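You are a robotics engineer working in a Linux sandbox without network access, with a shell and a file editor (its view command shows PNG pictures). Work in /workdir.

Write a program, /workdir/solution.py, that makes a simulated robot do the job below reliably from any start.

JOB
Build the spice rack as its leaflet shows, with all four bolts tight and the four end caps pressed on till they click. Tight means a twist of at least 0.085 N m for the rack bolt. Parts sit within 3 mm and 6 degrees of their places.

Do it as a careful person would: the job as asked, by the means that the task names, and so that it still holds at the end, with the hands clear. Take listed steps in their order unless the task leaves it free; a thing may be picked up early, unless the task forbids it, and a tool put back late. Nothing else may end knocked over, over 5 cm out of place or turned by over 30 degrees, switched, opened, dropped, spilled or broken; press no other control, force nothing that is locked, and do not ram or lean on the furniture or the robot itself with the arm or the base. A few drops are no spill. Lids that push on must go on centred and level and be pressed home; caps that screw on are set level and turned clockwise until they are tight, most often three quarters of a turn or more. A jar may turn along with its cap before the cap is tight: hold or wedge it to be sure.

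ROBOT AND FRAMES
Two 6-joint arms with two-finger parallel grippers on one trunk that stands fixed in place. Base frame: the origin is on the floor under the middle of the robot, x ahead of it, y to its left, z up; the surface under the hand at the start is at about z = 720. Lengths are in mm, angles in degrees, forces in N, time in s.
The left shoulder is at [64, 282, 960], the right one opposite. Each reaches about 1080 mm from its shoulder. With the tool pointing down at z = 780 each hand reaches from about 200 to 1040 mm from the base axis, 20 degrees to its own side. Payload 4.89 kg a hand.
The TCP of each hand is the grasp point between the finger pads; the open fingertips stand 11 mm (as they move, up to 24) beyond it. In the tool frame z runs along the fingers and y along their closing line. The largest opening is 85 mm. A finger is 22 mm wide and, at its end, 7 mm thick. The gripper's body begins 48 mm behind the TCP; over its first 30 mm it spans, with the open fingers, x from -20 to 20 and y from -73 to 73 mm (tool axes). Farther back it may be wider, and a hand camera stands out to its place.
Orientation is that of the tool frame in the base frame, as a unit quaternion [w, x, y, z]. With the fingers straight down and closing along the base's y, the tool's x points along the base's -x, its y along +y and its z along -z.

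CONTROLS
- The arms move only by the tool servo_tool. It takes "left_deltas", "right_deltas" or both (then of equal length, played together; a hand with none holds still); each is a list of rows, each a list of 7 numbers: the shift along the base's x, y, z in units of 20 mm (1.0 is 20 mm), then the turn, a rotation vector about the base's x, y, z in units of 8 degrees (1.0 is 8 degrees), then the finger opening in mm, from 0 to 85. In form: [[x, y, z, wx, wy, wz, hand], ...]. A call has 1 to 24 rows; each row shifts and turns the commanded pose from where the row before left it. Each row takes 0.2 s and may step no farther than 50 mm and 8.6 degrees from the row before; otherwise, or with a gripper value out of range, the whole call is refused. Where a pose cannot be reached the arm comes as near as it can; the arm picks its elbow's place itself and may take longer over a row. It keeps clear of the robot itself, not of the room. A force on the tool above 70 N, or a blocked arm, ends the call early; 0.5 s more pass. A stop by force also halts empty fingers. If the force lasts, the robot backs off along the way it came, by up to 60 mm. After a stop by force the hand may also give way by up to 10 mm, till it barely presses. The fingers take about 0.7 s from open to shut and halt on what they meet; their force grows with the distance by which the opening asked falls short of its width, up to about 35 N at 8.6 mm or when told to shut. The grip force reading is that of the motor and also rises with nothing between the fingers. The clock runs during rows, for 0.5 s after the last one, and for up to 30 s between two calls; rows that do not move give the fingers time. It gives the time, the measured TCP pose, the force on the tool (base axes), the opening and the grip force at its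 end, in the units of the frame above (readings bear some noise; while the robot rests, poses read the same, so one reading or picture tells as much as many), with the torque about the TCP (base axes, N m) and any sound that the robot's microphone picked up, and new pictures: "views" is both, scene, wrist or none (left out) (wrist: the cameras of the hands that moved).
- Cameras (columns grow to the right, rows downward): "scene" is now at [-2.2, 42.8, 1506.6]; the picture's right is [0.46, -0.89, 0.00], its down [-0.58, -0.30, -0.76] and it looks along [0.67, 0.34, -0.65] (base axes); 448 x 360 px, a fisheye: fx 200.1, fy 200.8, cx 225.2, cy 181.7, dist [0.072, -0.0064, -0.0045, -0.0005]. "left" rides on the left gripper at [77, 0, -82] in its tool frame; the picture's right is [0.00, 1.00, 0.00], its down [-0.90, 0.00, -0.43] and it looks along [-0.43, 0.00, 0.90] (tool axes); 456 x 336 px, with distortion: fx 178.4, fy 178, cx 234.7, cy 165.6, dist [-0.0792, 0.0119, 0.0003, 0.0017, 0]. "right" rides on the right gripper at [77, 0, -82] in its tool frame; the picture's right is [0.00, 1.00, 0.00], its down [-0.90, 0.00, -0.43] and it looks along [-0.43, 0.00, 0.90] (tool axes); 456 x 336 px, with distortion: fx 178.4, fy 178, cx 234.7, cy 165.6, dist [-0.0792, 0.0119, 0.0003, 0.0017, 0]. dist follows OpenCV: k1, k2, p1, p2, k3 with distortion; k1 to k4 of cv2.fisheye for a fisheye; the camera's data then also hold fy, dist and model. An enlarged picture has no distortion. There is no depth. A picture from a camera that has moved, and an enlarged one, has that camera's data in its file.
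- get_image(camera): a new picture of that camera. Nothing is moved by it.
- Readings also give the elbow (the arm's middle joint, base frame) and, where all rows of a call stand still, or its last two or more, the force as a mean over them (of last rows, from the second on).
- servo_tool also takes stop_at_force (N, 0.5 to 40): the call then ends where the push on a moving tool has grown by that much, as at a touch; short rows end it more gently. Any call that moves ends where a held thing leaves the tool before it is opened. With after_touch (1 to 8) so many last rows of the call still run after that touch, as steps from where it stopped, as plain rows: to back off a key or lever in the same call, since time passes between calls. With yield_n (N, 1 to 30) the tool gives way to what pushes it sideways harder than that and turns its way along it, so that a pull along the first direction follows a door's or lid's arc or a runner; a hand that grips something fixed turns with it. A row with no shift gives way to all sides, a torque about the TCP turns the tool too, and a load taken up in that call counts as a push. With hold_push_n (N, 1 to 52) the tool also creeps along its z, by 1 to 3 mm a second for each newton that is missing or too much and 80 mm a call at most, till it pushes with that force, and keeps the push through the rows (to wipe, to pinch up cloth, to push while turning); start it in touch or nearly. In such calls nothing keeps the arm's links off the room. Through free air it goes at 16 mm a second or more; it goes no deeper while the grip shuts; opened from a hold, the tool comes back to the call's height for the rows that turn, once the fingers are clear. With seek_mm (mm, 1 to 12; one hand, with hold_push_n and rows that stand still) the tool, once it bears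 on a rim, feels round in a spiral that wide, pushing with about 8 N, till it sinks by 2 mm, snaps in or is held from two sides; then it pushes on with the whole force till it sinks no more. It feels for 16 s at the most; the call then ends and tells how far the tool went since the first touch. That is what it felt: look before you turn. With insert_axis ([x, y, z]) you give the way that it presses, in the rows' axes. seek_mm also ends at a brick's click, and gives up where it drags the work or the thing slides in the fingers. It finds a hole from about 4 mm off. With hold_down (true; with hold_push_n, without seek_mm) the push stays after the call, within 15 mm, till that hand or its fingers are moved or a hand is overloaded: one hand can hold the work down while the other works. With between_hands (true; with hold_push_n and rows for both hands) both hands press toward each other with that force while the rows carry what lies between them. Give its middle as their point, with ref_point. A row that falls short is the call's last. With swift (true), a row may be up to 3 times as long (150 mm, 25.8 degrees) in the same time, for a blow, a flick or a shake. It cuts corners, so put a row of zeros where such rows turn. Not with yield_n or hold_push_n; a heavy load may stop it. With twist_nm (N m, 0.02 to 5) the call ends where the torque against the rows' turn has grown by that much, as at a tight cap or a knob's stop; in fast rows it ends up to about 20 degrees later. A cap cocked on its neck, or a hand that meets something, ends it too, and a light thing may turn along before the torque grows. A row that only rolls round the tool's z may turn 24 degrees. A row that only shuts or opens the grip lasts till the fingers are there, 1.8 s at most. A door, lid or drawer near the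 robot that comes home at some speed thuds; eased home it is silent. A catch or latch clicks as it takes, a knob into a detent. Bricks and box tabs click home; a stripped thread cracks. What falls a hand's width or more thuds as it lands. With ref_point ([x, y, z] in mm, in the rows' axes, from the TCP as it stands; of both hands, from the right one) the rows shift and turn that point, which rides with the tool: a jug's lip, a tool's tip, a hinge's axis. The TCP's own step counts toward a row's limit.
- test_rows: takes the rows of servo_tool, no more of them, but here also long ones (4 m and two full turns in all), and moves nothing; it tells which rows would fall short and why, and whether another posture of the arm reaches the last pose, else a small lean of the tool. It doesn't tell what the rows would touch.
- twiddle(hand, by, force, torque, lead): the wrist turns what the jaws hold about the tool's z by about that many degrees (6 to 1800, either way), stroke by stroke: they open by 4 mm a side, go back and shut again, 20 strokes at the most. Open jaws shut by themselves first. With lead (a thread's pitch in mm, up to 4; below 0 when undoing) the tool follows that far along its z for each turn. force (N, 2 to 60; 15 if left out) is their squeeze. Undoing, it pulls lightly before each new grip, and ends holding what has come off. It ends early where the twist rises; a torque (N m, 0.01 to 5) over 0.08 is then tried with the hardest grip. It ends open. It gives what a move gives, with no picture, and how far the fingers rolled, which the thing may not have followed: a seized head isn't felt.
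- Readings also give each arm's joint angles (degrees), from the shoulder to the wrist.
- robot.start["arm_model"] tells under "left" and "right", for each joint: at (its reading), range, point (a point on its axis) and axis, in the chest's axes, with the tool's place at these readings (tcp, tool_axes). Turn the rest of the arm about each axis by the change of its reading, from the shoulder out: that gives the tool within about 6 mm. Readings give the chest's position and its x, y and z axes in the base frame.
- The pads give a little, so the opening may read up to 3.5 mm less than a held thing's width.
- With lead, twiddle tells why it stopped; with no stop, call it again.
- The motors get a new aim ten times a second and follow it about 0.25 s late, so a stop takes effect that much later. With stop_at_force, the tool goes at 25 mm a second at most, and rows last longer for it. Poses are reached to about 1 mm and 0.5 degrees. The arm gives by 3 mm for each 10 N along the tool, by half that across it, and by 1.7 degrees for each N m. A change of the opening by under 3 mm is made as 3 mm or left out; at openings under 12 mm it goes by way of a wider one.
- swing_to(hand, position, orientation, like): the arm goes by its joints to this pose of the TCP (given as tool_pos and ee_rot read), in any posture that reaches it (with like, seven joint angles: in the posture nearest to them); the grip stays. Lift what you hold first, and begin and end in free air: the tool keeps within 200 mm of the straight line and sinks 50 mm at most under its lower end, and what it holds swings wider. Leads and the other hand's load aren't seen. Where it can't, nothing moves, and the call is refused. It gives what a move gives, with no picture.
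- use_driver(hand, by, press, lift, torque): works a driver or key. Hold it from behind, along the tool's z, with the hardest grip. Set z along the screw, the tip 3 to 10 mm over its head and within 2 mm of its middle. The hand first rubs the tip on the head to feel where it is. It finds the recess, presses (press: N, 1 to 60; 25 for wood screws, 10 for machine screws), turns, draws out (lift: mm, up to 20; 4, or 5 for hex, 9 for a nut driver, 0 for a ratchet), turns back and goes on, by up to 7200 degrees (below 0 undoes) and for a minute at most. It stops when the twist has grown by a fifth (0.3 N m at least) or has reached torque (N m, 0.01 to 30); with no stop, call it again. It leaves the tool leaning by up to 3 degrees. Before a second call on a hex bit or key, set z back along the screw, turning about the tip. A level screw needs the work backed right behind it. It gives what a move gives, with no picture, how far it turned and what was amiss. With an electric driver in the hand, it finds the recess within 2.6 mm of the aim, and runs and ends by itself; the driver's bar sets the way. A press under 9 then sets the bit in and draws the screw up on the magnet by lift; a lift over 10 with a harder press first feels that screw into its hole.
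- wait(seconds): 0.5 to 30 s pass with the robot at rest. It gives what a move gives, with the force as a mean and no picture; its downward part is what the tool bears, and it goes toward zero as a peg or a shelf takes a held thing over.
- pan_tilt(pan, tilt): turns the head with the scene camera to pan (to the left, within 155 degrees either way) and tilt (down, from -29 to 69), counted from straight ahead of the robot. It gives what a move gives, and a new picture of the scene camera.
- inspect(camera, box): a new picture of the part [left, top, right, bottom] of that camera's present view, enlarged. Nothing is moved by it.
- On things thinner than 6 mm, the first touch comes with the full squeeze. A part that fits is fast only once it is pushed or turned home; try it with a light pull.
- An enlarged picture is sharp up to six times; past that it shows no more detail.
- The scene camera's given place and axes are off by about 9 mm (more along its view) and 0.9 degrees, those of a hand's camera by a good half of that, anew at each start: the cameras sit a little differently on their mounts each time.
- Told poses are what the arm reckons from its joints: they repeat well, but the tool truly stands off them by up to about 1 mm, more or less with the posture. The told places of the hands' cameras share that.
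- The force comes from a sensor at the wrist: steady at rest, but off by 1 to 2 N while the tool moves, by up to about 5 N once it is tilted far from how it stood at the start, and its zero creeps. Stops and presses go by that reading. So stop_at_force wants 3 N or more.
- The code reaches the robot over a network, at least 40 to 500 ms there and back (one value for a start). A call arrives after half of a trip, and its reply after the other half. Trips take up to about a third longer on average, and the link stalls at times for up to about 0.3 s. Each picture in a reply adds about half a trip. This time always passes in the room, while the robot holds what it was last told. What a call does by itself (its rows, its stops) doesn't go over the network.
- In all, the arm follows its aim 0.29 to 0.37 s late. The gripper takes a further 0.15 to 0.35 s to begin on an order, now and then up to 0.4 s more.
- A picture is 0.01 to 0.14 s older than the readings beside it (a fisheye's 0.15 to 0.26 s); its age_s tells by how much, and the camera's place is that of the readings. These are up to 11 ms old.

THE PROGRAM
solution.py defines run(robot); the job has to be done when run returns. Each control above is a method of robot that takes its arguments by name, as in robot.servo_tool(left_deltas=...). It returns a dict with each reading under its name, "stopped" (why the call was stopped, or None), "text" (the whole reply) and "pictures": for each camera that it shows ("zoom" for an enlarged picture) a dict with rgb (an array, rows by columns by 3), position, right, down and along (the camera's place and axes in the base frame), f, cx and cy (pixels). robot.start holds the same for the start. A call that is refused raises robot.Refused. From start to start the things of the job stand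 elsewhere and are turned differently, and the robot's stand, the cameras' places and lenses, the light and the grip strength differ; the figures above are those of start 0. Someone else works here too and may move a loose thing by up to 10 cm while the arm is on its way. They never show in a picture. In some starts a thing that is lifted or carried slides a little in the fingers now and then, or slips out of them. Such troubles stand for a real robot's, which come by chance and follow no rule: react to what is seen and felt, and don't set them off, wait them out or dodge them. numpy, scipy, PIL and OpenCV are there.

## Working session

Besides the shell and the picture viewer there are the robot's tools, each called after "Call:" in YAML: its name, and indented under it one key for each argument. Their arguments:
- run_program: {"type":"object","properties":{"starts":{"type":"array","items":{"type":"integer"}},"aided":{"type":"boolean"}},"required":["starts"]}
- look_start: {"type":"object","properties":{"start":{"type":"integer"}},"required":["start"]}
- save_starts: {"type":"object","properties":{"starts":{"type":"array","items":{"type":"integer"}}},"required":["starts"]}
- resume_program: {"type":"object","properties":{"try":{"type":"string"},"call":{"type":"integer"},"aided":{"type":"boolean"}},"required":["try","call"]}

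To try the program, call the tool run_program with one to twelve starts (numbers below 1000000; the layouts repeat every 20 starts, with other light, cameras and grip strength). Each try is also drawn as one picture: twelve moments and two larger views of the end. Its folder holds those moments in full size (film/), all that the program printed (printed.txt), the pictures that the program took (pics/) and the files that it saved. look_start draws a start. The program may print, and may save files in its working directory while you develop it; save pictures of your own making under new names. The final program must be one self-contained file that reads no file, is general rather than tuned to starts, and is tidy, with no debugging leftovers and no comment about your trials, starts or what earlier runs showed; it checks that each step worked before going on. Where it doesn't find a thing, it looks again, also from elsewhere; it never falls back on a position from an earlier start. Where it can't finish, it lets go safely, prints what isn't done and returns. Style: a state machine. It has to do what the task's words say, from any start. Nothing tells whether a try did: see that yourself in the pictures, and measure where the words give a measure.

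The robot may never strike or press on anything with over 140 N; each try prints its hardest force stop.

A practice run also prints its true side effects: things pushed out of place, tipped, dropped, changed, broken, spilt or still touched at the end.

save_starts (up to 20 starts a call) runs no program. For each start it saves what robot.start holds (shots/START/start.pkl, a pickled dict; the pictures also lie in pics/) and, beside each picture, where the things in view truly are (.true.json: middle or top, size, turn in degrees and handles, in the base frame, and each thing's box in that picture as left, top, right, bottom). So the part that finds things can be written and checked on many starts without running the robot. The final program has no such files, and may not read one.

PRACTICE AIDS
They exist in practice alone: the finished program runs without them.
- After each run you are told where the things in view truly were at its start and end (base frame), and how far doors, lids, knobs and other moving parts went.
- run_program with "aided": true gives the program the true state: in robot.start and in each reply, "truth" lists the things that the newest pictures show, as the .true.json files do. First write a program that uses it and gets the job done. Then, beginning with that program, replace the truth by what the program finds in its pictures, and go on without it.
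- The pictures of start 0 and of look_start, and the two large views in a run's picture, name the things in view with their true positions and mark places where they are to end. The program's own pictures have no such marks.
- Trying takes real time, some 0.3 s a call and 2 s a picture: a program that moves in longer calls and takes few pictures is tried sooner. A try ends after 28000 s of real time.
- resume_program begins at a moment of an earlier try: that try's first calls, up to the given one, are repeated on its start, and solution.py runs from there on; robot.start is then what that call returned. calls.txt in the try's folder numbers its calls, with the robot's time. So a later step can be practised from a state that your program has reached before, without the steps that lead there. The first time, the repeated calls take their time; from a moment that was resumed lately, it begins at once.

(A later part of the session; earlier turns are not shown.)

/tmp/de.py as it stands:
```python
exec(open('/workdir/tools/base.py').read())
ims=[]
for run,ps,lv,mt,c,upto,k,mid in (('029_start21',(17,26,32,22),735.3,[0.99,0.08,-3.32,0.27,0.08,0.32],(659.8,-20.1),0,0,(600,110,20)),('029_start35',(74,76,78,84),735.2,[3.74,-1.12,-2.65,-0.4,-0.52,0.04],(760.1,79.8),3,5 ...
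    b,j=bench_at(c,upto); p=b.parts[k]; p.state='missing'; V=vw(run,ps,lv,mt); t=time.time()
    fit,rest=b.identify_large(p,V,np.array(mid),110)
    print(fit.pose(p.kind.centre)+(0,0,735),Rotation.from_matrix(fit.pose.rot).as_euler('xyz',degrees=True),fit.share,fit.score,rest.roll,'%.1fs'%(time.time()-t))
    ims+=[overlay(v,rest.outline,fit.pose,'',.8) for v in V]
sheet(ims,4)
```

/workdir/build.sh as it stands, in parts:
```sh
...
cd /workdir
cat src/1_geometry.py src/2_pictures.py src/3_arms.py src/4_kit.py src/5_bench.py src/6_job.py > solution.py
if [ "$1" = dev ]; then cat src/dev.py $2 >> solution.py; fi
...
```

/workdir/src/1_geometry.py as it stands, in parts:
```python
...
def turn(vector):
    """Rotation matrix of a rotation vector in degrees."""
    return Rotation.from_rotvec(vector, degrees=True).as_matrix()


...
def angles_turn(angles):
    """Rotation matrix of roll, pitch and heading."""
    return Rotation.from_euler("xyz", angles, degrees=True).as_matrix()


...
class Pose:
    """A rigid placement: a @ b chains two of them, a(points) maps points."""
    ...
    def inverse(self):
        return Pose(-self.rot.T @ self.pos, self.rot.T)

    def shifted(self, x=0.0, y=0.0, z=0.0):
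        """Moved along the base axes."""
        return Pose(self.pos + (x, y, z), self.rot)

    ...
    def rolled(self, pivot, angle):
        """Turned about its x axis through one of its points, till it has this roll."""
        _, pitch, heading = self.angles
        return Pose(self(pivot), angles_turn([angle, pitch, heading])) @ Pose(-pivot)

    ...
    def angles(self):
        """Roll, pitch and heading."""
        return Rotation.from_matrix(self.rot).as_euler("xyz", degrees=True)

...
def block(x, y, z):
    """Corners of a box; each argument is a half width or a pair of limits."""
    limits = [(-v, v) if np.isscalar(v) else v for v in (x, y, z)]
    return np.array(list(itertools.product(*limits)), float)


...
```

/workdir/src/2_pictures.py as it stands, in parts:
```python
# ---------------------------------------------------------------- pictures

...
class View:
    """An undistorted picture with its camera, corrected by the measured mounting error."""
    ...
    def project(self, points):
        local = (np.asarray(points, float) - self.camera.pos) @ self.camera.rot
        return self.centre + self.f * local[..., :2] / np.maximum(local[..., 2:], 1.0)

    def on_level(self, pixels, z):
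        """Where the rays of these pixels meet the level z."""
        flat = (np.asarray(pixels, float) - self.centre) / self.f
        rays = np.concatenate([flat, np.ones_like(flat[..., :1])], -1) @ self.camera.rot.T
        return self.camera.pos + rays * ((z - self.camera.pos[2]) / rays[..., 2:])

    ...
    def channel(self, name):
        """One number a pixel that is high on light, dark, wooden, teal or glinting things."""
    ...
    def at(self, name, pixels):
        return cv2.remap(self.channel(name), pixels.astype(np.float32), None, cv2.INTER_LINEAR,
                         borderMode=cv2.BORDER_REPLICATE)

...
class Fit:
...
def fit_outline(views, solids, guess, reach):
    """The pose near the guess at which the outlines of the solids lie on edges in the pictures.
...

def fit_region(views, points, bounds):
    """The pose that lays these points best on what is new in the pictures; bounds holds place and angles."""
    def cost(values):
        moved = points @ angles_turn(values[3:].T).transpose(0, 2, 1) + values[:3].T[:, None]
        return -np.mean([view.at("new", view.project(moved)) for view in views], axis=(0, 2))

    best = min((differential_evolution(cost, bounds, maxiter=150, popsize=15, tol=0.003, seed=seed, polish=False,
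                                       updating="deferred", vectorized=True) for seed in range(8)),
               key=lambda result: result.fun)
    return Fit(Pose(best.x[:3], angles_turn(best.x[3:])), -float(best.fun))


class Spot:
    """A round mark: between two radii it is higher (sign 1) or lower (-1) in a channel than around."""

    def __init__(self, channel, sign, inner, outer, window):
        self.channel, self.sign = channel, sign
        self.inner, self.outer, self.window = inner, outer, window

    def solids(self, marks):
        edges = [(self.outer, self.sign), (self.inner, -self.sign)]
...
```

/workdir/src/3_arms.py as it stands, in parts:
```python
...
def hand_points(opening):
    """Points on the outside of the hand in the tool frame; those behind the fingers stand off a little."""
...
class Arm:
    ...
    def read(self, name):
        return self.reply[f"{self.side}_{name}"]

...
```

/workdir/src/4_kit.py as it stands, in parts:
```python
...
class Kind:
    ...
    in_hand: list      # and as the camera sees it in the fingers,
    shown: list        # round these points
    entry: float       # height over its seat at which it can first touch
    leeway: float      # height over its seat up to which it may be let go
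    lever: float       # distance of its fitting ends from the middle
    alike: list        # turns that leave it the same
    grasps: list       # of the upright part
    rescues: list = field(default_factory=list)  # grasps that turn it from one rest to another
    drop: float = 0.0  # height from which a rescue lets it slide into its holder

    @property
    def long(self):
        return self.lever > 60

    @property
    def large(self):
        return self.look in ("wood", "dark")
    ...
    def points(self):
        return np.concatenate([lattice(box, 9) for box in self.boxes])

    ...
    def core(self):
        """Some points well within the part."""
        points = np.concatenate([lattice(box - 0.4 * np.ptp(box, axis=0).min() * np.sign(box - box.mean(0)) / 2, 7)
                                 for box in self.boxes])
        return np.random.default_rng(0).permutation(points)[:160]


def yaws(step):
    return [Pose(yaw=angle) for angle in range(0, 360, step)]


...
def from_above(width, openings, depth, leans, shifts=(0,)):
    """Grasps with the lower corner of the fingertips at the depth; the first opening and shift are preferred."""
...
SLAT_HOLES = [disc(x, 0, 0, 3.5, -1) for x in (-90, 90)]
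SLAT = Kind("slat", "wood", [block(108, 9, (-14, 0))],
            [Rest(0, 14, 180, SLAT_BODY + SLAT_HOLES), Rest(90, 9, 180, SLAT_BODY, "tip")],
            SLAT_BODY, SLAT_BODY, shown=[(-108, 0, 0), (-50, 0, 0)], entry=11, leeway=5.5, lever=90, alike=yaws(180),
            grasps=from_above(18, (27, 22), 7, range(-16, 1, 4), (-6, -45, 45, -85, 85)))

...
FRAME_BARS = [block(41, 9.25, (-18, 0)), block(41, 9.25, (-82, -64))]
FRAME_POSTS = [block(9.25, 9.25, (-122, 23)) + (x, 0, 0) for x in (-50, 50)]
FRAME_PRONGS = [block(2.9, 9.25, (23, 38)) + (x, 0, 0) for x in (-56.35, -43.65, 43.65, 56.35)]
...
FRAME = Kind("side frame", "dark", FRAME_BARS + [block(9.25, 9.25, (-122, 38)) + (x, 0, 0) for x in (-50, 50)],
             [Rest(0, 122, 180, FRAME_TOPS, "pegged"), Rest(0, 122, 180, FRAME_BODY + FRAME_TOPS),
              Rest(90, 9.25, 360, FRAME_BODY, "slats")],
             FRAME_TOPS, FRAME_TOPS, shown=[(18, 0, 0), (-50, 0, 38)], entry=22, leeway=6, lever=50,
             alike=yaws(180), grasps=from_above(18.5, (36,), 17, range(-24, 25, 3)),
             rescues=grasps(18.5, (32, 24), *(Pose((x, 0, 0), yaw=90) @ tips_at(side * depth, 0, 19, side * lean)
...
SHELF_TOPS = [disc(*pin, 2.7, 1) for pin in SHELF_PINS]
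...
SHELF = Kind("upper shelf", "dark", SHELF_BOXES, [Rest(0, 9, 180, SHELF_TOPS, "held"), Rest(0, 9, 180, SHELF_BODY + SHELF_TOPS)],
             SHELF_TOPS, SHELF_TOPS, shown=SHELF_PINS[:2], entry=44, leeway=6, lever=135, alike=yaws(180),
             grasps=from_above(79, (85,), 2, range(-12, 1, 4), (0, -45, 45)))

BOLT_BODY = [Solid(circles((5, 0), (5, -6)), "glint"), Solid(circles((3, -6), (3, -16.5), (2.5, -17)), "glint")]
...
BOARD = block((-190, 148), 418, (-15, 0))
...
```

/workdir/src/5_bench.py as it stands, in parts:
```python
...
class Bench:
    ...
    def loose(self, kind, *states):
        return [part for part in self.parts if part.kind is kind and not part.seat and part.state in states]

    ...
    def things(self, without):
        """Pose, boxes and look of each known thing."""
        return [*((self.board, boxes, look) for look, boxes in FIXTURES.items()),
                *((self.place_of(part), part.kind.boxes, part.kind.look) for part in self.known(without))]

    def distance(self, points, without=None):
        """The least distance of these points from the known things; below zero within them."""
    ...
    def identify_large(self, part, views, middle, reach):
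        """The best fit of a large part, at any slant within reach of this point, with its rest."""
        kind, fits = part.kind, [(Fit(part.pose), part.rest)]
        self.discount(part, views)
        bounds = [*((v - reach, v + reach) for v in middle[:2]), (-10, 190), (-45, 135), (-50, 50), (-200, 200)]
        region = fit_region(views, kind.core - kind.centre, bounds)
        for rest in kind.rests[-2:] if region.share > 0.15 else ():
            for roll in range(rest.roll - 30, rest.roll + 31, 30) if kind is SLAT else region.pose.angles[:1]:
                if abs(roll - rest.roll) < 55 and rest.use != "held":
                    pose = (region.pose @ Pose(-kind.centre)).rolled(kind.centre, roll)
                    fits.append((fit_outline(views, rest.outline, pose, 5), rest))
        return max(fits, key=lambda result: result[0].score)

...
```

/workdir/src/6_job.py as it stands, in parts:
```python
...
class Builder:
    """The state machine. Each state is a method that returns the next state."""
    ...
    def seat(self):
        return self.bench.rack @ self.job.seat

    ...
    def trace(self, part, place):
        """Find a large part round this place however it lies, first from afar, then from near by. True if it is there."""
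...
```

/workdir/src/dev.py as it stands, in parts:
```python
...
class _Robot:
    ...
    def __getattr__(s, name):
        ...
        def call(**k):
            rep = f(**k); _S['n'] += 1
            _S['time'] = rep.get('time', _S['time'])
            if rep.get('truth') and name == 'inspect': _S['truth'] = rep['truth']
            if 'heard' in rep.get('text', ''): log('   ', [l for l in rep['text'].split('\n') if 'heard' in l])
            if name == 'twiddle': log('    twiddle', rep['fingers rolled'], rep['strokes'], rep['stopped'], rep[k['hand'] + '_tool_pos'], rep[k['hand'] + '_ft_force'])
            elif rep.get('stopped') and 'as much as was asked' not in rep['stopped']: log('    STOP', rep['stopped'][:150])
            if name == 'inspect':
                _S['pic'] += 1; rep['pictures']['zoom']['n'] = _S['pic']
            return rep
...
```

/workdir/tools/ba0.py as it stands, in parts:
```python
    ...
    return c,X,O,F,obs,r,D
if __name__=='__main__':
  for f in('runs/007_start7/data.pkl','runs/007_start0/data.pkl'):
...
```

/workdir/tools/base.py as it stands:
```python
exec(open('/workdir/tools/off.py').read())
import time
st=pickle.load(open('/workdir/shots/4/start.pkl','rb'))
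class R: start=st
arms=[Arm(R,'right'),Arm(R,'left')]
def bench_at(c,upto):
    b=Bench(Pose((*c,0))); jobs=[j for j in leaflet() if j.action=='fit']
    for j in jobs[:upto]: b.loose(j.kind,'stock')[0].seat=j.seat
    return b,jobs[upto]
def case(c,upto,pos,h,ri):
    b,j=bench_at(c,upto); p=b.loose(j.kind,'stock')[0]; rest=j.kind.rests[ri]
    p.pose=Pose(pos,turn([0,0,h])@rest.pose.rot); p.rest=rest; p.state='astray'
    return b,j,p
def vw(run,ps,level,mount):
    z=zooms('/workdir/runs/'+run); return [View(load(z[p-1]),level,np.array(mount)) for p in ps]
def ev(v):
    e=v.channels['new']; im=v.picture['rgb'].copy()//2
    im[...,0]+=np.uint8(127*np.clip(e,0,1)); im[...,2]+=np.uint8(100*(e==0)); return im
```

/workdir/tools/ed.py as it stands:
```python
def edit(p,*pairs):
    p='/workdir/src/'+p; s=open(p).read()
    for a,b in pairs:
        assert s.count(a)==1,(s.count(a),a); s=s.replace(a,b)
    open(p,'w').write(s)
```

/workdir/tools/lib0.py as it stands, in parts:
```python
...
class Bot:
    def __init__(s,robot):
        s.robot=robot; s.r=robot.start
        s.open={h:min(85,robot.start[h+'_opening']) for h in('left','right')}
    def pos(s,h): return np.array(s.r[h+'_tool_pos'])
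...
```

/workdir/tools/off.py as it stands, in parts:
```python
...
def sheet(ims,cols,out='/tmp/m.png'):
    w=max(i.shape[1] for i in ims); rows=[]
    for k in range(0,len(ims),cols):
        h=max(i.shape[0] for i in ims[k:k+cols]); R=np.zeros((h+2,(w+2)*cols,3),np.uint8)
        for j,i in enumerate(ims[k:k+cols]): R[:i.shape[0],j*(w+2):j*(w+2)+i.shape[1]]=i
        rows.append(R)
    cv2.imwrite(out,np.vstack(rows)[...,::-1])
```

View /tmp/m.png

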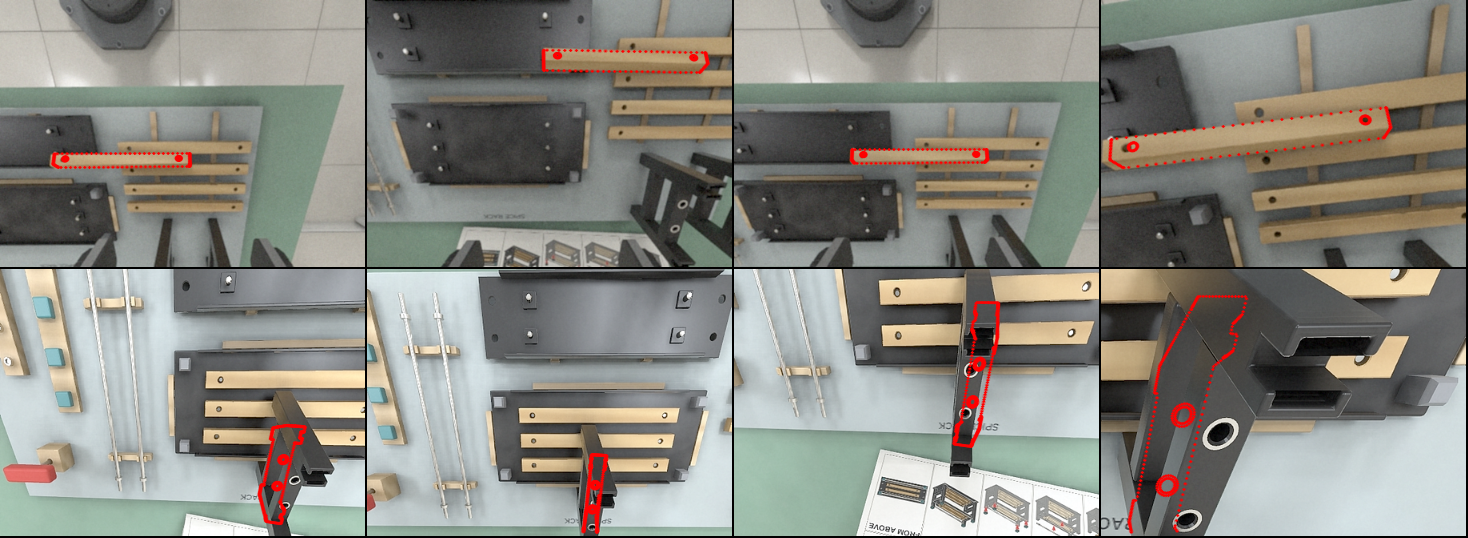

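```bash
cd /workdir && python3 - <<'EOF'
exec(open('/workdir/tools/ed.py').read())
edit('2_pictures.py',
('''def fit_region(views, points, bounds):
    """The pose that lays these points best on what is new in the pictures; bounds holds place and angles."""
''','''def fit_region(views, points, bounds, seed):
    """A pose that lays these points on what is new in the pictures; bounds holds place and angles.

    Nearer points cover more of a picture and count for more; none can be under the table.
    """
'''),
('''        return -np.mean([view.at("new", view.project(moved)) for view in views], axis=(0, 2))

    best = min((differential_evolution(cost, bounds, maxiter=150, popsize=15, tol=0.003, seed=seed, polish=False,
                                       updating="deferred", vectorized=True) for seed in range(8)),
               key=lambda result: result.fun)
''','''        cover = sum(view.at("new", view.project(moved)) / (1 - moved[..., 2] / view.camera.pos[2]) for view in views)
        return 0.02 * np.maximum(-moved[..., 2].min(1), 0) - cover.mean(1) / len(views)

    best = differential_evolution(cost, bounds, maxiter=150, tol=0.003, seed=seed, polish=False,
                                  updating="deferred", vectorized=True)
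'''))
edit('5_bench.py',
('''        region = fit_region(views, kind.core - kind.centre, bounds)
''','''        region = max((fit_region(views, kind.core - kind.centre, bounds, seed) for seed in range(8)),
                     key=lambda fit: fit.share)
'''))
EOF
python3 /tmp/de.py
cat > tools/mock.py <<'EOF'
exec(open('/workdir/tools/base.py').read())
COL={'dark':(60,60,62),'wood':(200,160,105),'teal':(70,150,160),'glint':(205,205,200)}
class Mock:
    class Refused(Exception): pass
    def __init__(s):
        s.start=st; s.r=dict(st); s.r['stopped']=None; s.r['text']=''; s.scene=[]; s.pics=[]
        s.cam={a.side:a.camera for a in arms}
    def pose(s,side):
        w,x,y,z=s.r[side+'_ee_rot']; return Pose(s.r[side+'_tool_pos'],Rotation.from_quat([x,y,z,w]).as_matrix())
    def servo_tool(s,**k):
        s.r=dict(s.r)
        for side in ('left','right'):
            for row in k.get(side+'_deltas',[]):
                p=s.pose(side); x,y,z,w=Rotation.from_matrix(turn(8*np.array(row[3:6]))@p.rot).as_quat()
                s.r[side+'_tool_pos']=p.pos+20*np.array(row[:3]); s.r[side+'_ee_rot']=[w,x,y,z]; s.r[side+'_opening']=row[6]
        return s.r
    def inspect(s,camera,box):
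        L=st['pictures'][camera]; c=s.pose(camera)@s.cam[camera]; k=456/(box[2]-box[0])
        pic=dict(position=c.pos,right=c.rot[:,0],down=c.rot[:,1],along=c.rot[:,2],f=L['f']*k*.93,cx=(L['cx']-box[0])*k,cy=(L['cy']-box[1])*k,rgb=np.zeros((336,456,3),np.uint8))
        v=View(pic,735.); im=np.full((336,456,3),(95,135,110),np.uint8)
        hand=hand_points(85); T=s.pose(camera).shifted(z=-735)
        F=[(T(hand[(sd*hand[:,1]>5)&(hand[:,2]>-40)]*(.9,.97,1)),COL['dark']) for sd in (-1,1)]
        for pts,col in s.scene[:1]+sorted(s.scene[1:],key=lambda q:q[0][:,2].max())+F:
            cv2.fillConvexPoly(im,cv2.convexHull(np.int32(np.clip(v.project(pts),-2e4,2e4)*16)),col,cv2.LINE_AA,4)
        pic['rgb']=np.clip(cv2.GaussianBlur(im,(0,0),.8)+np.random.normal(0,2,im.shape),0,255).astype(np.uint8); s.pics.append(pic['rgb'])
        return {'pictures':{'zoom':pic}}
def cut(box,n=4):
    k=np.ptp(box,axis=0).argmax(); lo,hi=box[0],box[-1]; e=np.linspace(lo[k],hi[k],n+1)
    return [block(*[(e[i],e[i+1]) if a==k else (lo[a],hi[a]) for a in range(3)]) for i in range(n)]
def scene_of(b,part,pose):
    S=[(b.board(BOARD),(160,170,175))]+[(P(q),COL[l]) for P,B,l in b.things(part) if l!='plain' for box in B for q in ([box] if np.ptp(box[:,2])<50 else cut(box))]
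    k=part.kind; boxes=FRAME_BARS+FRAME_POSTS+FRAME_PRONGS if k is FRAME else k.boxes
    S+=[(pose(q),COL[k.look]) for box in boxes for q in cut(box)]
    if pose.rot[2,2]>.6:
        if k is SLAT: S+=[(pose(d.corners)+(0,0,.01),(50,40,30)) for d in SLAT_HOLES]
    return S
C=[(710,80),(660,-20),(760,130),(760,30),(610,130),(610,-20),(810,-70),(810,80),(710,30)]
if __name__=='__main__':
  rng=np.random.default_rng(int(os.environ.get('S',0)))
  for name in sys.argv[1].split(','):
    for n in range(int(os.environ.get('N',10))):
        upto={'slat':rng.choice([0,1,2,10,11]),'frame':rng.choice([3,4]),'shelf':5}[name]
        c=C[rng.integers(len(C))]; b,j=bench_at(c,upto); k=j.kind; p=b.loose(k,'stock')[0]; seat=b.rack@j.seat
        u=rng.uniform(); at=(p.home.pos*u+seat.pos*(1-u))*(1,1,0); xy=at[:2]+rng.normal(0,35,2)
        ang={'slat':(rng.choice([0,90,rng.uniform(0,90)]),rng.normal(0,6),90+rng.normal(0,15)),'frame':(rng.choice([0,90,90,rng.uniform(20,90)])+rng.normal(0,4),rng.normal(0,7),rng.uniform(0,360)),'shelf':(rng.normal(0,10),rng.normal(0,8),90+rng.normal(0,10))}[name]
        pose=Pose((*xy,330),angles_turn(ang))@Pose(-k.centre); p.state='missing'
        while b.distance(pose(k.points),p)>0.5: pose=pose.shifted(z=-max(.5,b.distance(pose(k.points),p)))
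        m=Mock(); m.scene=scene_of(b,p,pose); B=Builder(m); B.bench=b; B.jobs=[j]
        for a in B.arms: a.calibrated=True
        B.arm=B.arms[0]; t=time.time()
        try: ok=B.trace(p,at)
        except Trouble as e: ok=str(e)
        err=min(np.abs((p.pose@a)(k.points[[0,-1]])-pose(k.points[[0,-1]])).max() for a in k.alike) if k is not SLAT else min(np.abs((p.pose@a)([(-108,0,-7),(108,0,-7)])-pose([(-108,0,-7),(108,0,-7)])).max() for a in k.alike)
        print(name,upto,c,(pose(k.centre)-(*c,0)).round(),np.round(ang),ok,'err %.1f'%err if ok is True else '','rest',p.rest.roll,len(m.pics),'%.0fs'%(time.time()-t),flush=True)
        if ok is not True or err>5: sheet([cv2.resize(i,None,fx=.6,fy=.6) for i in m.pics],4,'/tmp/f_%s%d.png'%(name,n))
EOF
rm -f /tmp/f_*.png; (N=12 timeout 500 python3 tools/mock.py frame > /tmp/a.txt 2>&1 &); N=8 timeout 500 python3 tools/mock.py slat,shelf; sleep 20; cat /tmp/a.txt
```

```text
[548.24 175.   764.44] [ 35.46  -3.87 -90.52] 1.0 1.6280162027337004 0 2.5s
[834.72  66.33 832.63] [  -8.88  -27.99 -171.78] 0.3653217011995638 0.5450402469440638 0 2.6s
slat 11 (610, 130) [-13.  -7. 167.] [  0.   8. 104.] True err 1.5 rest 90 6 5s
slat 11 (810, 80) [ -5. 196. 167.] [ 0. -4. 95.] True err 0.9 rest 90 7 6s
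slat 10 (810, 80) [-29. 225. 153.] [  0.  -1. 102.] True err 0.9 rest 90 8 6s
slat 2 (610, -20) [ 7. 37. 42.] [22.  4. 71.] True err 2.1 rest 90 8 6s
slat 11 (610, -20) [-27. 144. 176.] [90.  4. 57.] True err 1.8 rest 90 6 5s
slat 11 (710, 30) [-17. 206. 178.] [ 0. -2. 74.] True err 1.0 rest 90 7 5s
slat 0 (710, 80) [-148.  318.   27.] [80. -4. 70.] True err 1.3 rest 90 8 7s
slat 11 (810, -70) [ -6. 161. 158.] [  0.   1. 100.] True err 0.5 rest 90 7 5s
shelf 5 (760, 130) [-151.  -50.   45.] [ 10.  11. 102.] False  rest 0 4 1s
shelf 5 (610, -20) [-107.   15.  176.] [-3.  1. 82.] False  rest 0 4 2s
shelf 5 (810, 80) [-111.   -4.  207.] [  1. -12. 106.] False  rest 0 4 2s
shelf 5 (760, 130) [-24.  32. 193.] [-10.   5.  88.] False  rest 0 4 2s
shelf 5 (610, -20) [-32.  12. 190.] [-6. -4. 96.] False  rest 0 4 2s
shelf 5 (660, -20) [-137.   26.   56.] [ 1. 18. 82.] False  rest 0 4 1s
shelf 5 (660, -20) [-128.  -20.   22.] [10. -1. 85.] False  rest 0 8 4s
shelf 5 (710, 80) [-133.   42.   28.] [-3.  7. 85.] False  rest 0 4 2s
frame 4 (610, 130) [  7. 125.  37.] [ 88.   0. 309.] True err 123.6 rest 90 8 5s
frame 3 (810, 80) [ 53. 115.  94.] [  0.  -5. 353.] True err 0.5 rest 0 7 4s
frame 3 (810, 80) [ 59. 162.  27.] [ 96.   9. 122.] True err 0.6 rest 90 8 4s
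frame 4 (610, -20) [ 52. 166.  95.] [32.  5. 83.] True err 0.3 rest 0 8 4s
frame 3 (610, -20) [12. 38. 63.] [ 68.  -4. 180.] True err 0.5 rest 90 7 4s
frame 4 (710, 30) [ 35. 304.  44.] [ 72.   4. 262.] True err 0.3 rest 90 8 4s
frame 4 (710, 80) [ 78. 377.  82.] [ 40.  -1. 194.] True err 0.3 rest 0 8 5s
frame 4 (810, -70) [ 58. 247.  90.] [ 30.   5. 124.] True err 0.4 rest 0 8 4s
frame 3 (760, 130) [ 37. 166.  45.] [ 91.   9. 226.] True err 0.2 rest 90 7 4s
frame 3 (610, -20) [ 73. 215.  88.] [-0. -6. 28.] True err 0.6 rest 0 7 4s
frame 4 (810, 80) [ 73. 317.  92.] [ -1.  13. 317.] True err 0.8 rest 0 7 4s
frame 4 (760, 130) [ 15. 206.  40.] [ 73.  -2. 241.] True err 126.6 rest 90 8 4s
```

```bash
cd /workdir && python3 - <<'EOF'
exec(open('/workdir/tools/ed.py').read())
edit('5_bench.py',
('''        for rest in kind.rests[-2:] if region.share > 0.15 else ():
            for roll in range(rest.roll - 30, rest.roll + 31, 30) if kind is SLAT else region.pose.angles[:1]:
                if abs(roll - rest.roll) < 55 and rest.use != "held":
                    pose = (region.pose @ Pose(-kind.centre)).rolled(kind.centre, roll)
                    fits.append((fit_outline(views, rest.outline, pose, 5), rest))
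''','''        for twin in [(0, 0, 0), *kind.twins] if region.share > 0.15 else ():
            pose = region.pose @ Pose(rot=turn(twin)) @ Pose(-kind.centre)
            rest = min(reversed(kind.rests), key=lambda rest: abs(rest.roll - pose.angles[0]))
            if abs(rest.roll - pose.angles[0]) < 50:
                fits.append((fit_outline(views, rest.outline, pose, 5), rest))
'''))
edit('4_kit.py',
('''    drop: float = 0.0 ''','''    twins: list = field(default_factory=list)    # turns about its centre that hardly change its outline
    drop: float = 0.0 '''),
('''(-6, -45, 45, -85, 85)))''','''(-6, -45, 45, -85, 85)),
            twins=[(roll, 0, 0) for roll in range(30, 360, 30)])'''),
('''             alike=yaws(180), grasps=from_above(18.5, (36,)''','''             alike=yaws(180), twins=[(0, 180, 0)], grasps=from_above(18.5, (36,)'''))
s=open('tools/mock.py').read()
s=s.replace("key=lambda q:q[0][:,2].max())","key=lambda q:q[0][:,2].max()+12*(len(q[0])==28))")
s=s.replace("    return S\n","        if k is SHELF: S+=[(pose(d.corners),(205,205,200)) for d in SHELF_TOPS]\n    return S\n")
open('tools/mock.py','w').write(s)
EOF
N=4 python3 tools/mock.py slat; cp /tmp/f_shelf7.png /tmp/m.png
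```

```text
slat 11 (610, 130) [-13.  -7. 167.] [  0.   8. 104.] True err 0.9 rest 0 6 4s
slat 11 (810, 80) [ -5. 196. 167.] [ 0. -4. 95.] True err 0.5 rest 0 7 5s
slat 10 (810, 80) [-29. 225. 153.] [  0.  -1. 102.] True err 0.7 rest 0 8 5s
slat 2 (610, -20) [ 7. 37. 42.] [22.  4. 71.] True err 0.9 rest 0 8 6s
```

View /tmp/m.png

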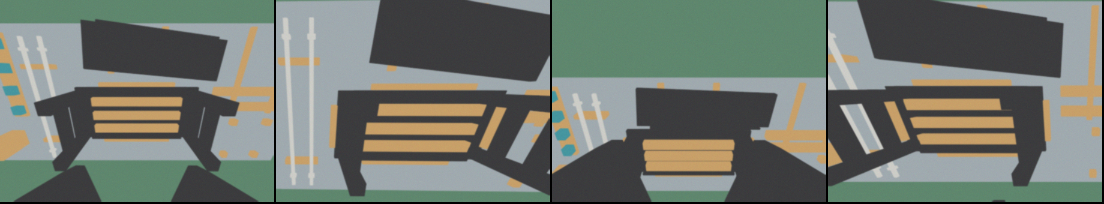

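```bash
cd /workdir && cat > /tmp/d.py <<'EOF'
s=open('/workdir/tools/mock.py').read()
a,b_=s.split("if __name__=='__main__':")
exec(a)
_fr=fit_region
def fit_region(views,points,bounds,seed):
    r=_fr(views,points,bounds,seed)
    if seed==0: print('  true',[round(float(v.at('new',v.project([pose(k.core)])).mean()),2) for v in views])
    print('   ',r.pose.pos.round(),r.pose.angles.round(),'%.2f'%r.share); return r
import textwrap; exec(textwrap.dedent(b_))
EOF
N=2 python3 /tmp/d.py shelf
```

```text
  true [0.54, 0.21, 0.23, 0.22]
    [609. 135. 169.] [ -15.  -42. -173.] 0.77
    [642. 123. 157.] [ 42. -35. 103.] 0.76
    [612. 126. 186.] [ 25. -24.  82.] 0.79
    [608. 132. 179.] [ 39. -20.  85.] 0.77
    [593. 135. 187.] [18. 40. 10.] 0.76
    [634. 145. 171.] [-33.  33. -78.] 0.77
    [608. 115. 175.] [ 36. -23.  84.] 0.77
    [639. 137. 165.] [ 36. -37. 102.] 0.77
  true [0.45, 0.34, 0.54, 0.53]
    [621. 128. 190.] [ 97.  -7. -91.] 1.06
    [630. 117. 180.] [82. 33. 67.] 1.00
    [621. 128. 190.] [ 97.  -7. -91.] 1.06
    [620.  99. 189.] [100.  25. -87.] 1.06
    [628. 119. 184.] [ 83. -14.  91.] 1.02
    [627. 120. 184.] [85. 35. 66.] 0.99
    [622. 122. 179.] [ 106.  -32. -100.] 1.00
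    [621. 129. 190.] [ 97.  -7. -91.] 1.06
shelf 5 (610, 130) [ -2. -19. 200.] [ -2. -10.  83.] False  rest 0 8 5s
  true [0.7, 0.28, 0.2, 0.45]
    [719. 136. 187.] [ 97. -41.  76.] 1.13
    [719. 135. 187.] [ 97. -41.  75.] 1.13
    [771.  85. 129.] [ 128.  -40. -137.] 0.89
    [715. 117. 166.] [ 98. -42.  76.] 1.11
    [719. 135. 187.] [ 97. -41.  75.] 1.13
    [718. 114. 170.] [ 98. -41.  78.] 1.12
    [722. 131. 159.] [ 86. -15. -99.] 1.08
    [715. 116. 168.] [ 98. -42.  75.] 1.11
shelf 5 (810, 80) [-61.  36. 180.] [-5.  2. 80.] False  rest 0 4 2s
```

```bash
cd /workdir && python3 - <<'EOF'
exec(open('/workdir/tools/ed.py').read())
s=open('src/2_pictures.py').read()
a=s.index('def fit_region'); b=s.index('class Spot:')
s=s[:a]+'''def fit_region(views, boxes, core, bounds):
    """The pose, within bounds on place and angles, at which the boxes cover what is new in the pictures.

    The points of the core are to lie on nothing else, and not under the table.
    """
    pixels = [np.argwhere(view.channel("new") > 0.5)[:, ::-1] for view in views]
    eyes = np.concatenate([np.tile(view.camera.pos, (len(new), 1)) for view, new in zip(views, pixels)])
    ends = np.concatenate([view.on_level(new, 0) for view, new in zip(views, pixels)])
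    near = np.linalg.norm(ends[:, :2] - np.mean(bounds[:2], 1), axis=1) < 330
    chosen = np.random.default_rng(0).permutation(np.flatnonzero(near))[:150]
    eyes, rays = eyes[chosen], ends[chosen] - eyes[chosen]

    def newness(rots, places):
        return np.array([view.at("new", view.project(core @ rots.transpose(0, 2, 1) + places)) for view in views])

    def cost(values):
        rots, places = angles_turn(values[3:].T), values[:3].T[:, None]
        starts, rates = ((eyes - places) @ rots).T, 1 / (rays @ rots).T
        covered = False
        for box in boxes:
            a, b = ((corner[:, None, None] - starts) * rates for corner in (box[0], box[-1]))
            covered |= np.minimum(a, b).max(0) < np.maximum(a, b).min(0)
        new, lowest = newness(rots, places), (rots[:, 2] @ core.T).min(1) + values[2]
        return -covered.mean(0) - np.minimum(new, 0.3 * new).mean((0, 2)) - 0.01 * np.minimum(lowest, 0)

    if len(chosen) < 150:
        return Fit(Pose())
    best = min((differential_evolution(cost, bounds, maxiter=120, tol=0.003, seed=seed, polish=False,
                                       updating="deferred", vectorized=True) for seed in range(8)),
               key=lambda result: result.fun)
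    pose = Pose(best.x[:3], angles_turn(best.x[3:]))
    return Fit(pose, float(newness(pose.rot[None], pose.pos).mean()))


'''+s[b:]
open('src/2_pictures.py','w').write(s)
edit('5_bench.py',
('''        region = max((fit_region(views, kind.core - kind.centre, bounds, seed) for seed in range(8)),
                     key=lambda fit: fit.share)
''','''        region = fit_region(views, kind.boxes - kind.centre, kind.core - kind.centre, bounds)
'''),
('region.share > 0.15','region.share > 0.1'),('(-10, 190)','(-10, 210)'))
EOF
python3 /tmp/de.py; rm -f /tmp/f_*.png; (N=20 timeout 500 python3 tools/mock.py frame > /tmp/a.txt 2>&1 &); N=10 timeout 500 python3 tools/mock.py shelf,slat; sleep 10; cat /tmp/a.txt
```

```text
[548.35 175.16 764.97] [ 35.32  -4.01 -90.63] 1.0 1.6336610020640345 0 3.8s
[816.17  65.4  828.98] [-0.06 15.77 -0.02] 0.9281437125748503 1.9196944139686483 0 6.8s
shelf 5 (610, 130) [ -2. -19. 200.] [ -2. -10.  83.] True err 0.3 rest 0 8 7s
shelf 5 (810, 80) [-61.  36. 180.] [-5.  2. 80.] True err 0.5 rest 0 8 6s
shelf 5 (810, 80) [-93.  12. 183.] [  3.  -3. 105.] True err 0.4 rest 0 8 7s
shelf 5 (610, -20) [ 34.  13. 180.] [-7. -3. 78.] True err 1.1 rest 0 8 7s
shelf 5 (610, -20) [-51.  55. 196.] [ 6. 15. 77.] True err 0.5 rest 0 8 7s
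shelf 5 (710, 30) [-63.  70. 193.] [-8. 14. 87.] True err 0.2 rest 0 8 7s
shelf 5 (710, 80) [-125.   36.   40.] [  9. -10.  83.] True err 0.8 rest 0 8 7s
shelf 5 (810, -70) [-72. -20. 200.] [12.  6. 98.] True err 0.5 rest 0 8 7s
shelf 5 (760, 130) [-151.  -50.   45.] [ 10.  11. 102.] True err 0.4 rest 0 8 7s
shelf 5 (610, -20) [-107.   15.  176.] [-3.  1. 82.] True err 0.6 rest 0 8 7s
slat 10 (810, 80) [-36. 251. 167.] [  0. -14.  98.] True err 0.6 rest 0 8 8s
slat 1 (760, 130) [-22.  86.  31.] [90. -1. 68.] True err 1.0 rest 90 8 9s
slat 11 (610, -20) [ 29. 183. 177.] [ 90. -12.  70.] True err 1.3 rest 90 7 7s
slat 0 (660, -20) [-137.  196.   60.] [90. 17. 83.] True err 4.2 rest 90 8 8s
slat 2 (660, -20) [-88. 250.  48.] [ 6. 18. 89.] True err 0.7 rest 0 8 7s
slat 0 (710, 80) [-133.  213.   39.] [90. -7. 63.] True err 9.0 rest 90 8 8s
slat 2 (710, 80) [36. 85. 37.] [90.  1. 89.] True err 5.3 rest 90 8 9s
slat 10 (760, 30) [-60. 148. 178.] [90. -4. 87.] True err 1.7 rest 90 7 8s
slat 2 (610, 130) [-133.  319.   20.] [63. -2. 87.] True err 1.0 rest 90 8 8s
slat 0 (660, -20) [-125.  242.   32.] [90.  2. 71.] True err 7.0 rest 90 8 8s
frame 4 (610, 130) [  7. 125.  37.] [ 88.   0. 309.] True err 0.5 rest 90 8 12s
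frame 3 (810, 80) [ 53. 115.  94.] [  0.  -5. 353.] True err 0.4 rest 0 7 13s
frame 3 (810, 80) [ 59. 162.  27.] [ 96.   9. 122.] True err 0.3 rest 90 8 13s
frame 4 (610, -20) [ 52. 166.  95.] [32.  5. 83.] True err 0.2 rest 0 8 11s
frame 3 (610, -20) [12. 38. 63.] [ 68.  -4. 180.] True err 0.2 rest 90 7 13s
frame 4 (710, 30) [ 35. 304.  44.] [ 72.   4. 262.] True err 0.2 rest 90 8 12s
frame 4 (710, 80) [ 78. 377.  82.] [ 40.  -1. 194.] True err 132.3 rest 90 8 14s
frame 4 (810, -70) [ 58. 247.  90.] [ 30.   5. 124.] True err 0.3 rest 0 8 16s
frame 3 (760, 130) [ 37. 166.  45.] [ 91.   9. 226.] True err 0.3 rest 90 7 13s
frame 3 (610, -20) [ 73. 215.  88.] [-0. -6. 28.] True err 0.2 rest 0 7 14s
frame 4 (810, 80) [ 73. 317.  92.] [ -1.  13. 317.] True err 0.6 rest 0 7 12s
frame 4 (760, 130) [ 15. 206.  40.] [ 73.  -2. 241.] True err 0.3 rest 90 8 12s
```

```bash
cd /workdir && python3 - <<'EOF'
exec(open('/workdir/tools/ed.py').read())
edit('5_bench.py',('(-45, 135), (-50, 50)','(-20, 200), (-50, 50)'))
edit('4_kit.py',('''lever=135, alike=yaws(180),
''','''lever=135, alike=yaws(180),
             twins=[(180, 0, 0)],
'''))
s=open('tools/mock.py').read()
s=s.replace("'err %.1f'%err if ok is True else ''","'err %.1f %s'%(err,(pose.inverse()(p.pose(k.centre))-k.centre).round(1)) if ok is True else ''")
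open('tools/mock.py','w').write(s)
EOF
pkill -f mock.py; rm -f /tmp/f_*.png; (S=1 N=14 timeout 400 python3 tools/mock.py frame > /tmp/a.txt 2>&1 &); S=1 N=12 timeout 400 python3 tools/mock.py slat,shelf; sleep 10; cat /tmp/a.txt
```

```text
slat 2 (810, -70) [-88.  74.  32.] [38. -3. 99.] True err 1.0 [0.2 0.6 0.4] rest 0 8 9s
slat 0 (660, -20) [-74. 110.  42.] [  0.   8. 105.] True err 0.4 [-0.2  0.4  0.4] rest 0 8 9s
slat 2 (610, 130) [-48. 204.  38.] [ 48. -10.  93.] True err 0.9 [-0.3 -0.3  0.2] rest 0 8 9s
slat 11 (660, -20) [ 11. 253. 148.] [ 90.  -3. 103.] True err 1.0 [ 0.2  0.9 -0.5] rest 90 8 8s
slat 1 (760, 30) [-53.  91.  37.] [ 72. -10.  94.] True err 0.9 [-0.9  0.1 -0.1] rest 90 8 8s
slat 11 (810, 80) [  7. 202. 149.] [ 19.   5. 100.] True err 0.7 [-0.   0.3  0.4] rest 0 7 8s
slat 10 (610, 130) [  4.  32. 157.] [90.  2. 80.] True err 1.1 [-0.   1.  -0.4] rest 90 6 7s
slat 10 (760, 130) [ 17.  15. 153.] [63.  0. 79.] True err 1.5 [-0.2  1.2  0.4] rest 90 6 6s
slat 2 (660, -20) [-25.  31.  38.] [ 0. -2. 98.] True err 0.8 [ 0.1  0.6 -0. ] rest 0 8 8s
slat 10 (610, 130) [ -1.  61. 147.] [71. -1. 96.] True err 0.8 [-0.5  0.7  0.1] rest 90 6 7s
slat 11 (710, 80) [-93. 115.  21.] [62. -1. 81.] True err 1.2 [-0.   0.8  0.4] rest 90 6 7s
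slat 11 (760, 30) [-13.  90. 174.] [ 87.  -7. 100.] True err 0.9 [ 0.6 -0.4 -0.3] rest 90 7 8s
shelf 5 (810, -70) [-45. -16. 206.] [-11.  15. 110.] True err 0.3 [-0.2 -0.   0.2] rest 0 8 8s
shelf 5 (610, -20) [-64.  -1. 198.] [-1. -9. 86.] True err 0.5 [0.  0.1 0.2] rest 0 8 7s
shelf 5 (810, 80) [-82.  26. 185.] [ 4.  3. 86.] True err 0.5 [0.1 0.2 0.3] rest 0 8 9s
shelf 5 (810, 80) [-122.  -49.   62.] [ -6. -12.  96.] True err 0.6 [-0.1 -0.   0.2] rest 0 8 8s
shelf 5 (810, -70) [-24.   9. 213.] [  6. -14.  80.] True err 1.5 [-0.5  0.3  0.6] rest 0 8 9s
shelf 5 (810, -70) [-46.  -2. 195.] [-7.  7. 90.] True err 0.3 [-0.1  0.1  0.2] rest 0 8 8s
shelf 5 (660, -20) [-129.  -10.   24.] [10.  1. 98.] True err 0.5 [-0.1  0.3  0.2] rest 0 8 9s
shelf 5 (660, -20) [-66.  23. 183.] [14.  0. 93.] True err 0.5 [-0.   0.4  0.4] rest 0 8 8s
shelf 5 (610, 130) [-104.  -28.   24.] [-9. -3. 88.] True err 0.6 [0.  0.3 0.2] rest 0 8 9s
shelf 5 (610, -20) [-119.  -18.   64.] [ 16. -18.  93.] True err 0.5 [0.1 0.3 0.4] rest 0 8 10s
shelf 5 (610, 130) [-47.   7. 193.] [ 4.  7. 87.] True err 0.3 [-0.   0.2  0.2] rest 0 8 8s
shelf 5 (810, 80) [-94. -17. 164.] [  5.   6. 111.] True err 0.6 [-0.   0.2  0.3] rest 0 8 8s
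frame 4 (810, -70) [-35. 198. 104.] [  0.   4. 119.] True err 0.5 [0.1 0.1 0.3] rest 0 8 12s
frame 4 (660, -20) [  2. 213.  37.] [ 82.  -1. 100.] True err 0.2 [0.  0.2 0.1] rest 90 8 13s
frame 4 (610, 130) [ 67. 290.  46.] [ 62.  -1. 302.] True err 0.3 [-0.   0.3  0.2] rest 90 7 12s
frame 3 (660, -20) [ 90. 200.  29.] [ 84.  -0. 170.] True err 0.3 [ 0.   0.2 -0. ] rest 90 7 13s
frame 4 (760, 30) [  4. 204.  30.] [87.  5.  9.] True err 0.2 [ 0.   0.1 -0.1] rest 90 7 15s
frame 3 (810, 80) [ 75. 133.  77.] [ 32.   3. 249.] True err 0.3 [0.  0.1 0.4] rest 0 8 13s
frame 3 (610, 130) [  3. -92.  44.] [ 93.   9. 196.] True err 0.5 [0.1 0.5 0. ] rest 90 7 15s
frame 3 (760, 130) [  10. -113.  103.] [ -4.   5. 302.] True err 0.8 [ 0.1 -0.4  0.7] rest 0 8 13s
frame 3 (660, -20) [ 35. -84. 113.] [ -1.  -6. 330.] True err 0.4 [ 0.  -0.2  0.4] rest 0 7 14s
frame 3 (610, 130) [ 13. -53.  45.] [ 85.   6. 106.] True err 0.4 [0.  0.3 0.2] rest 90 8 12s
frame 3 (710, 80) [-47.  19.  51.] [ 93.  14. 273.] True err 152.1 [-0.   0.1  1.1] rest 90 8 11s
frame 3 (760, 30) [42.  6. 38.] [ 92.   1. 109.] True err 0.5 [-0.1  0.2  0.2] rest 90 8 12s
frame 4 (810, -70) [ 32. 197.  35.] [ 94.   1. 285.] True err 0.7 [-0.1  0.3 -0. ] rest 90 8 15s
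frame 3 (610, -20) [ -3. -22.  80.] [54. -2. 67.] True err 0.3 [0.  0.2 0.2] rest 90 8 12s
```

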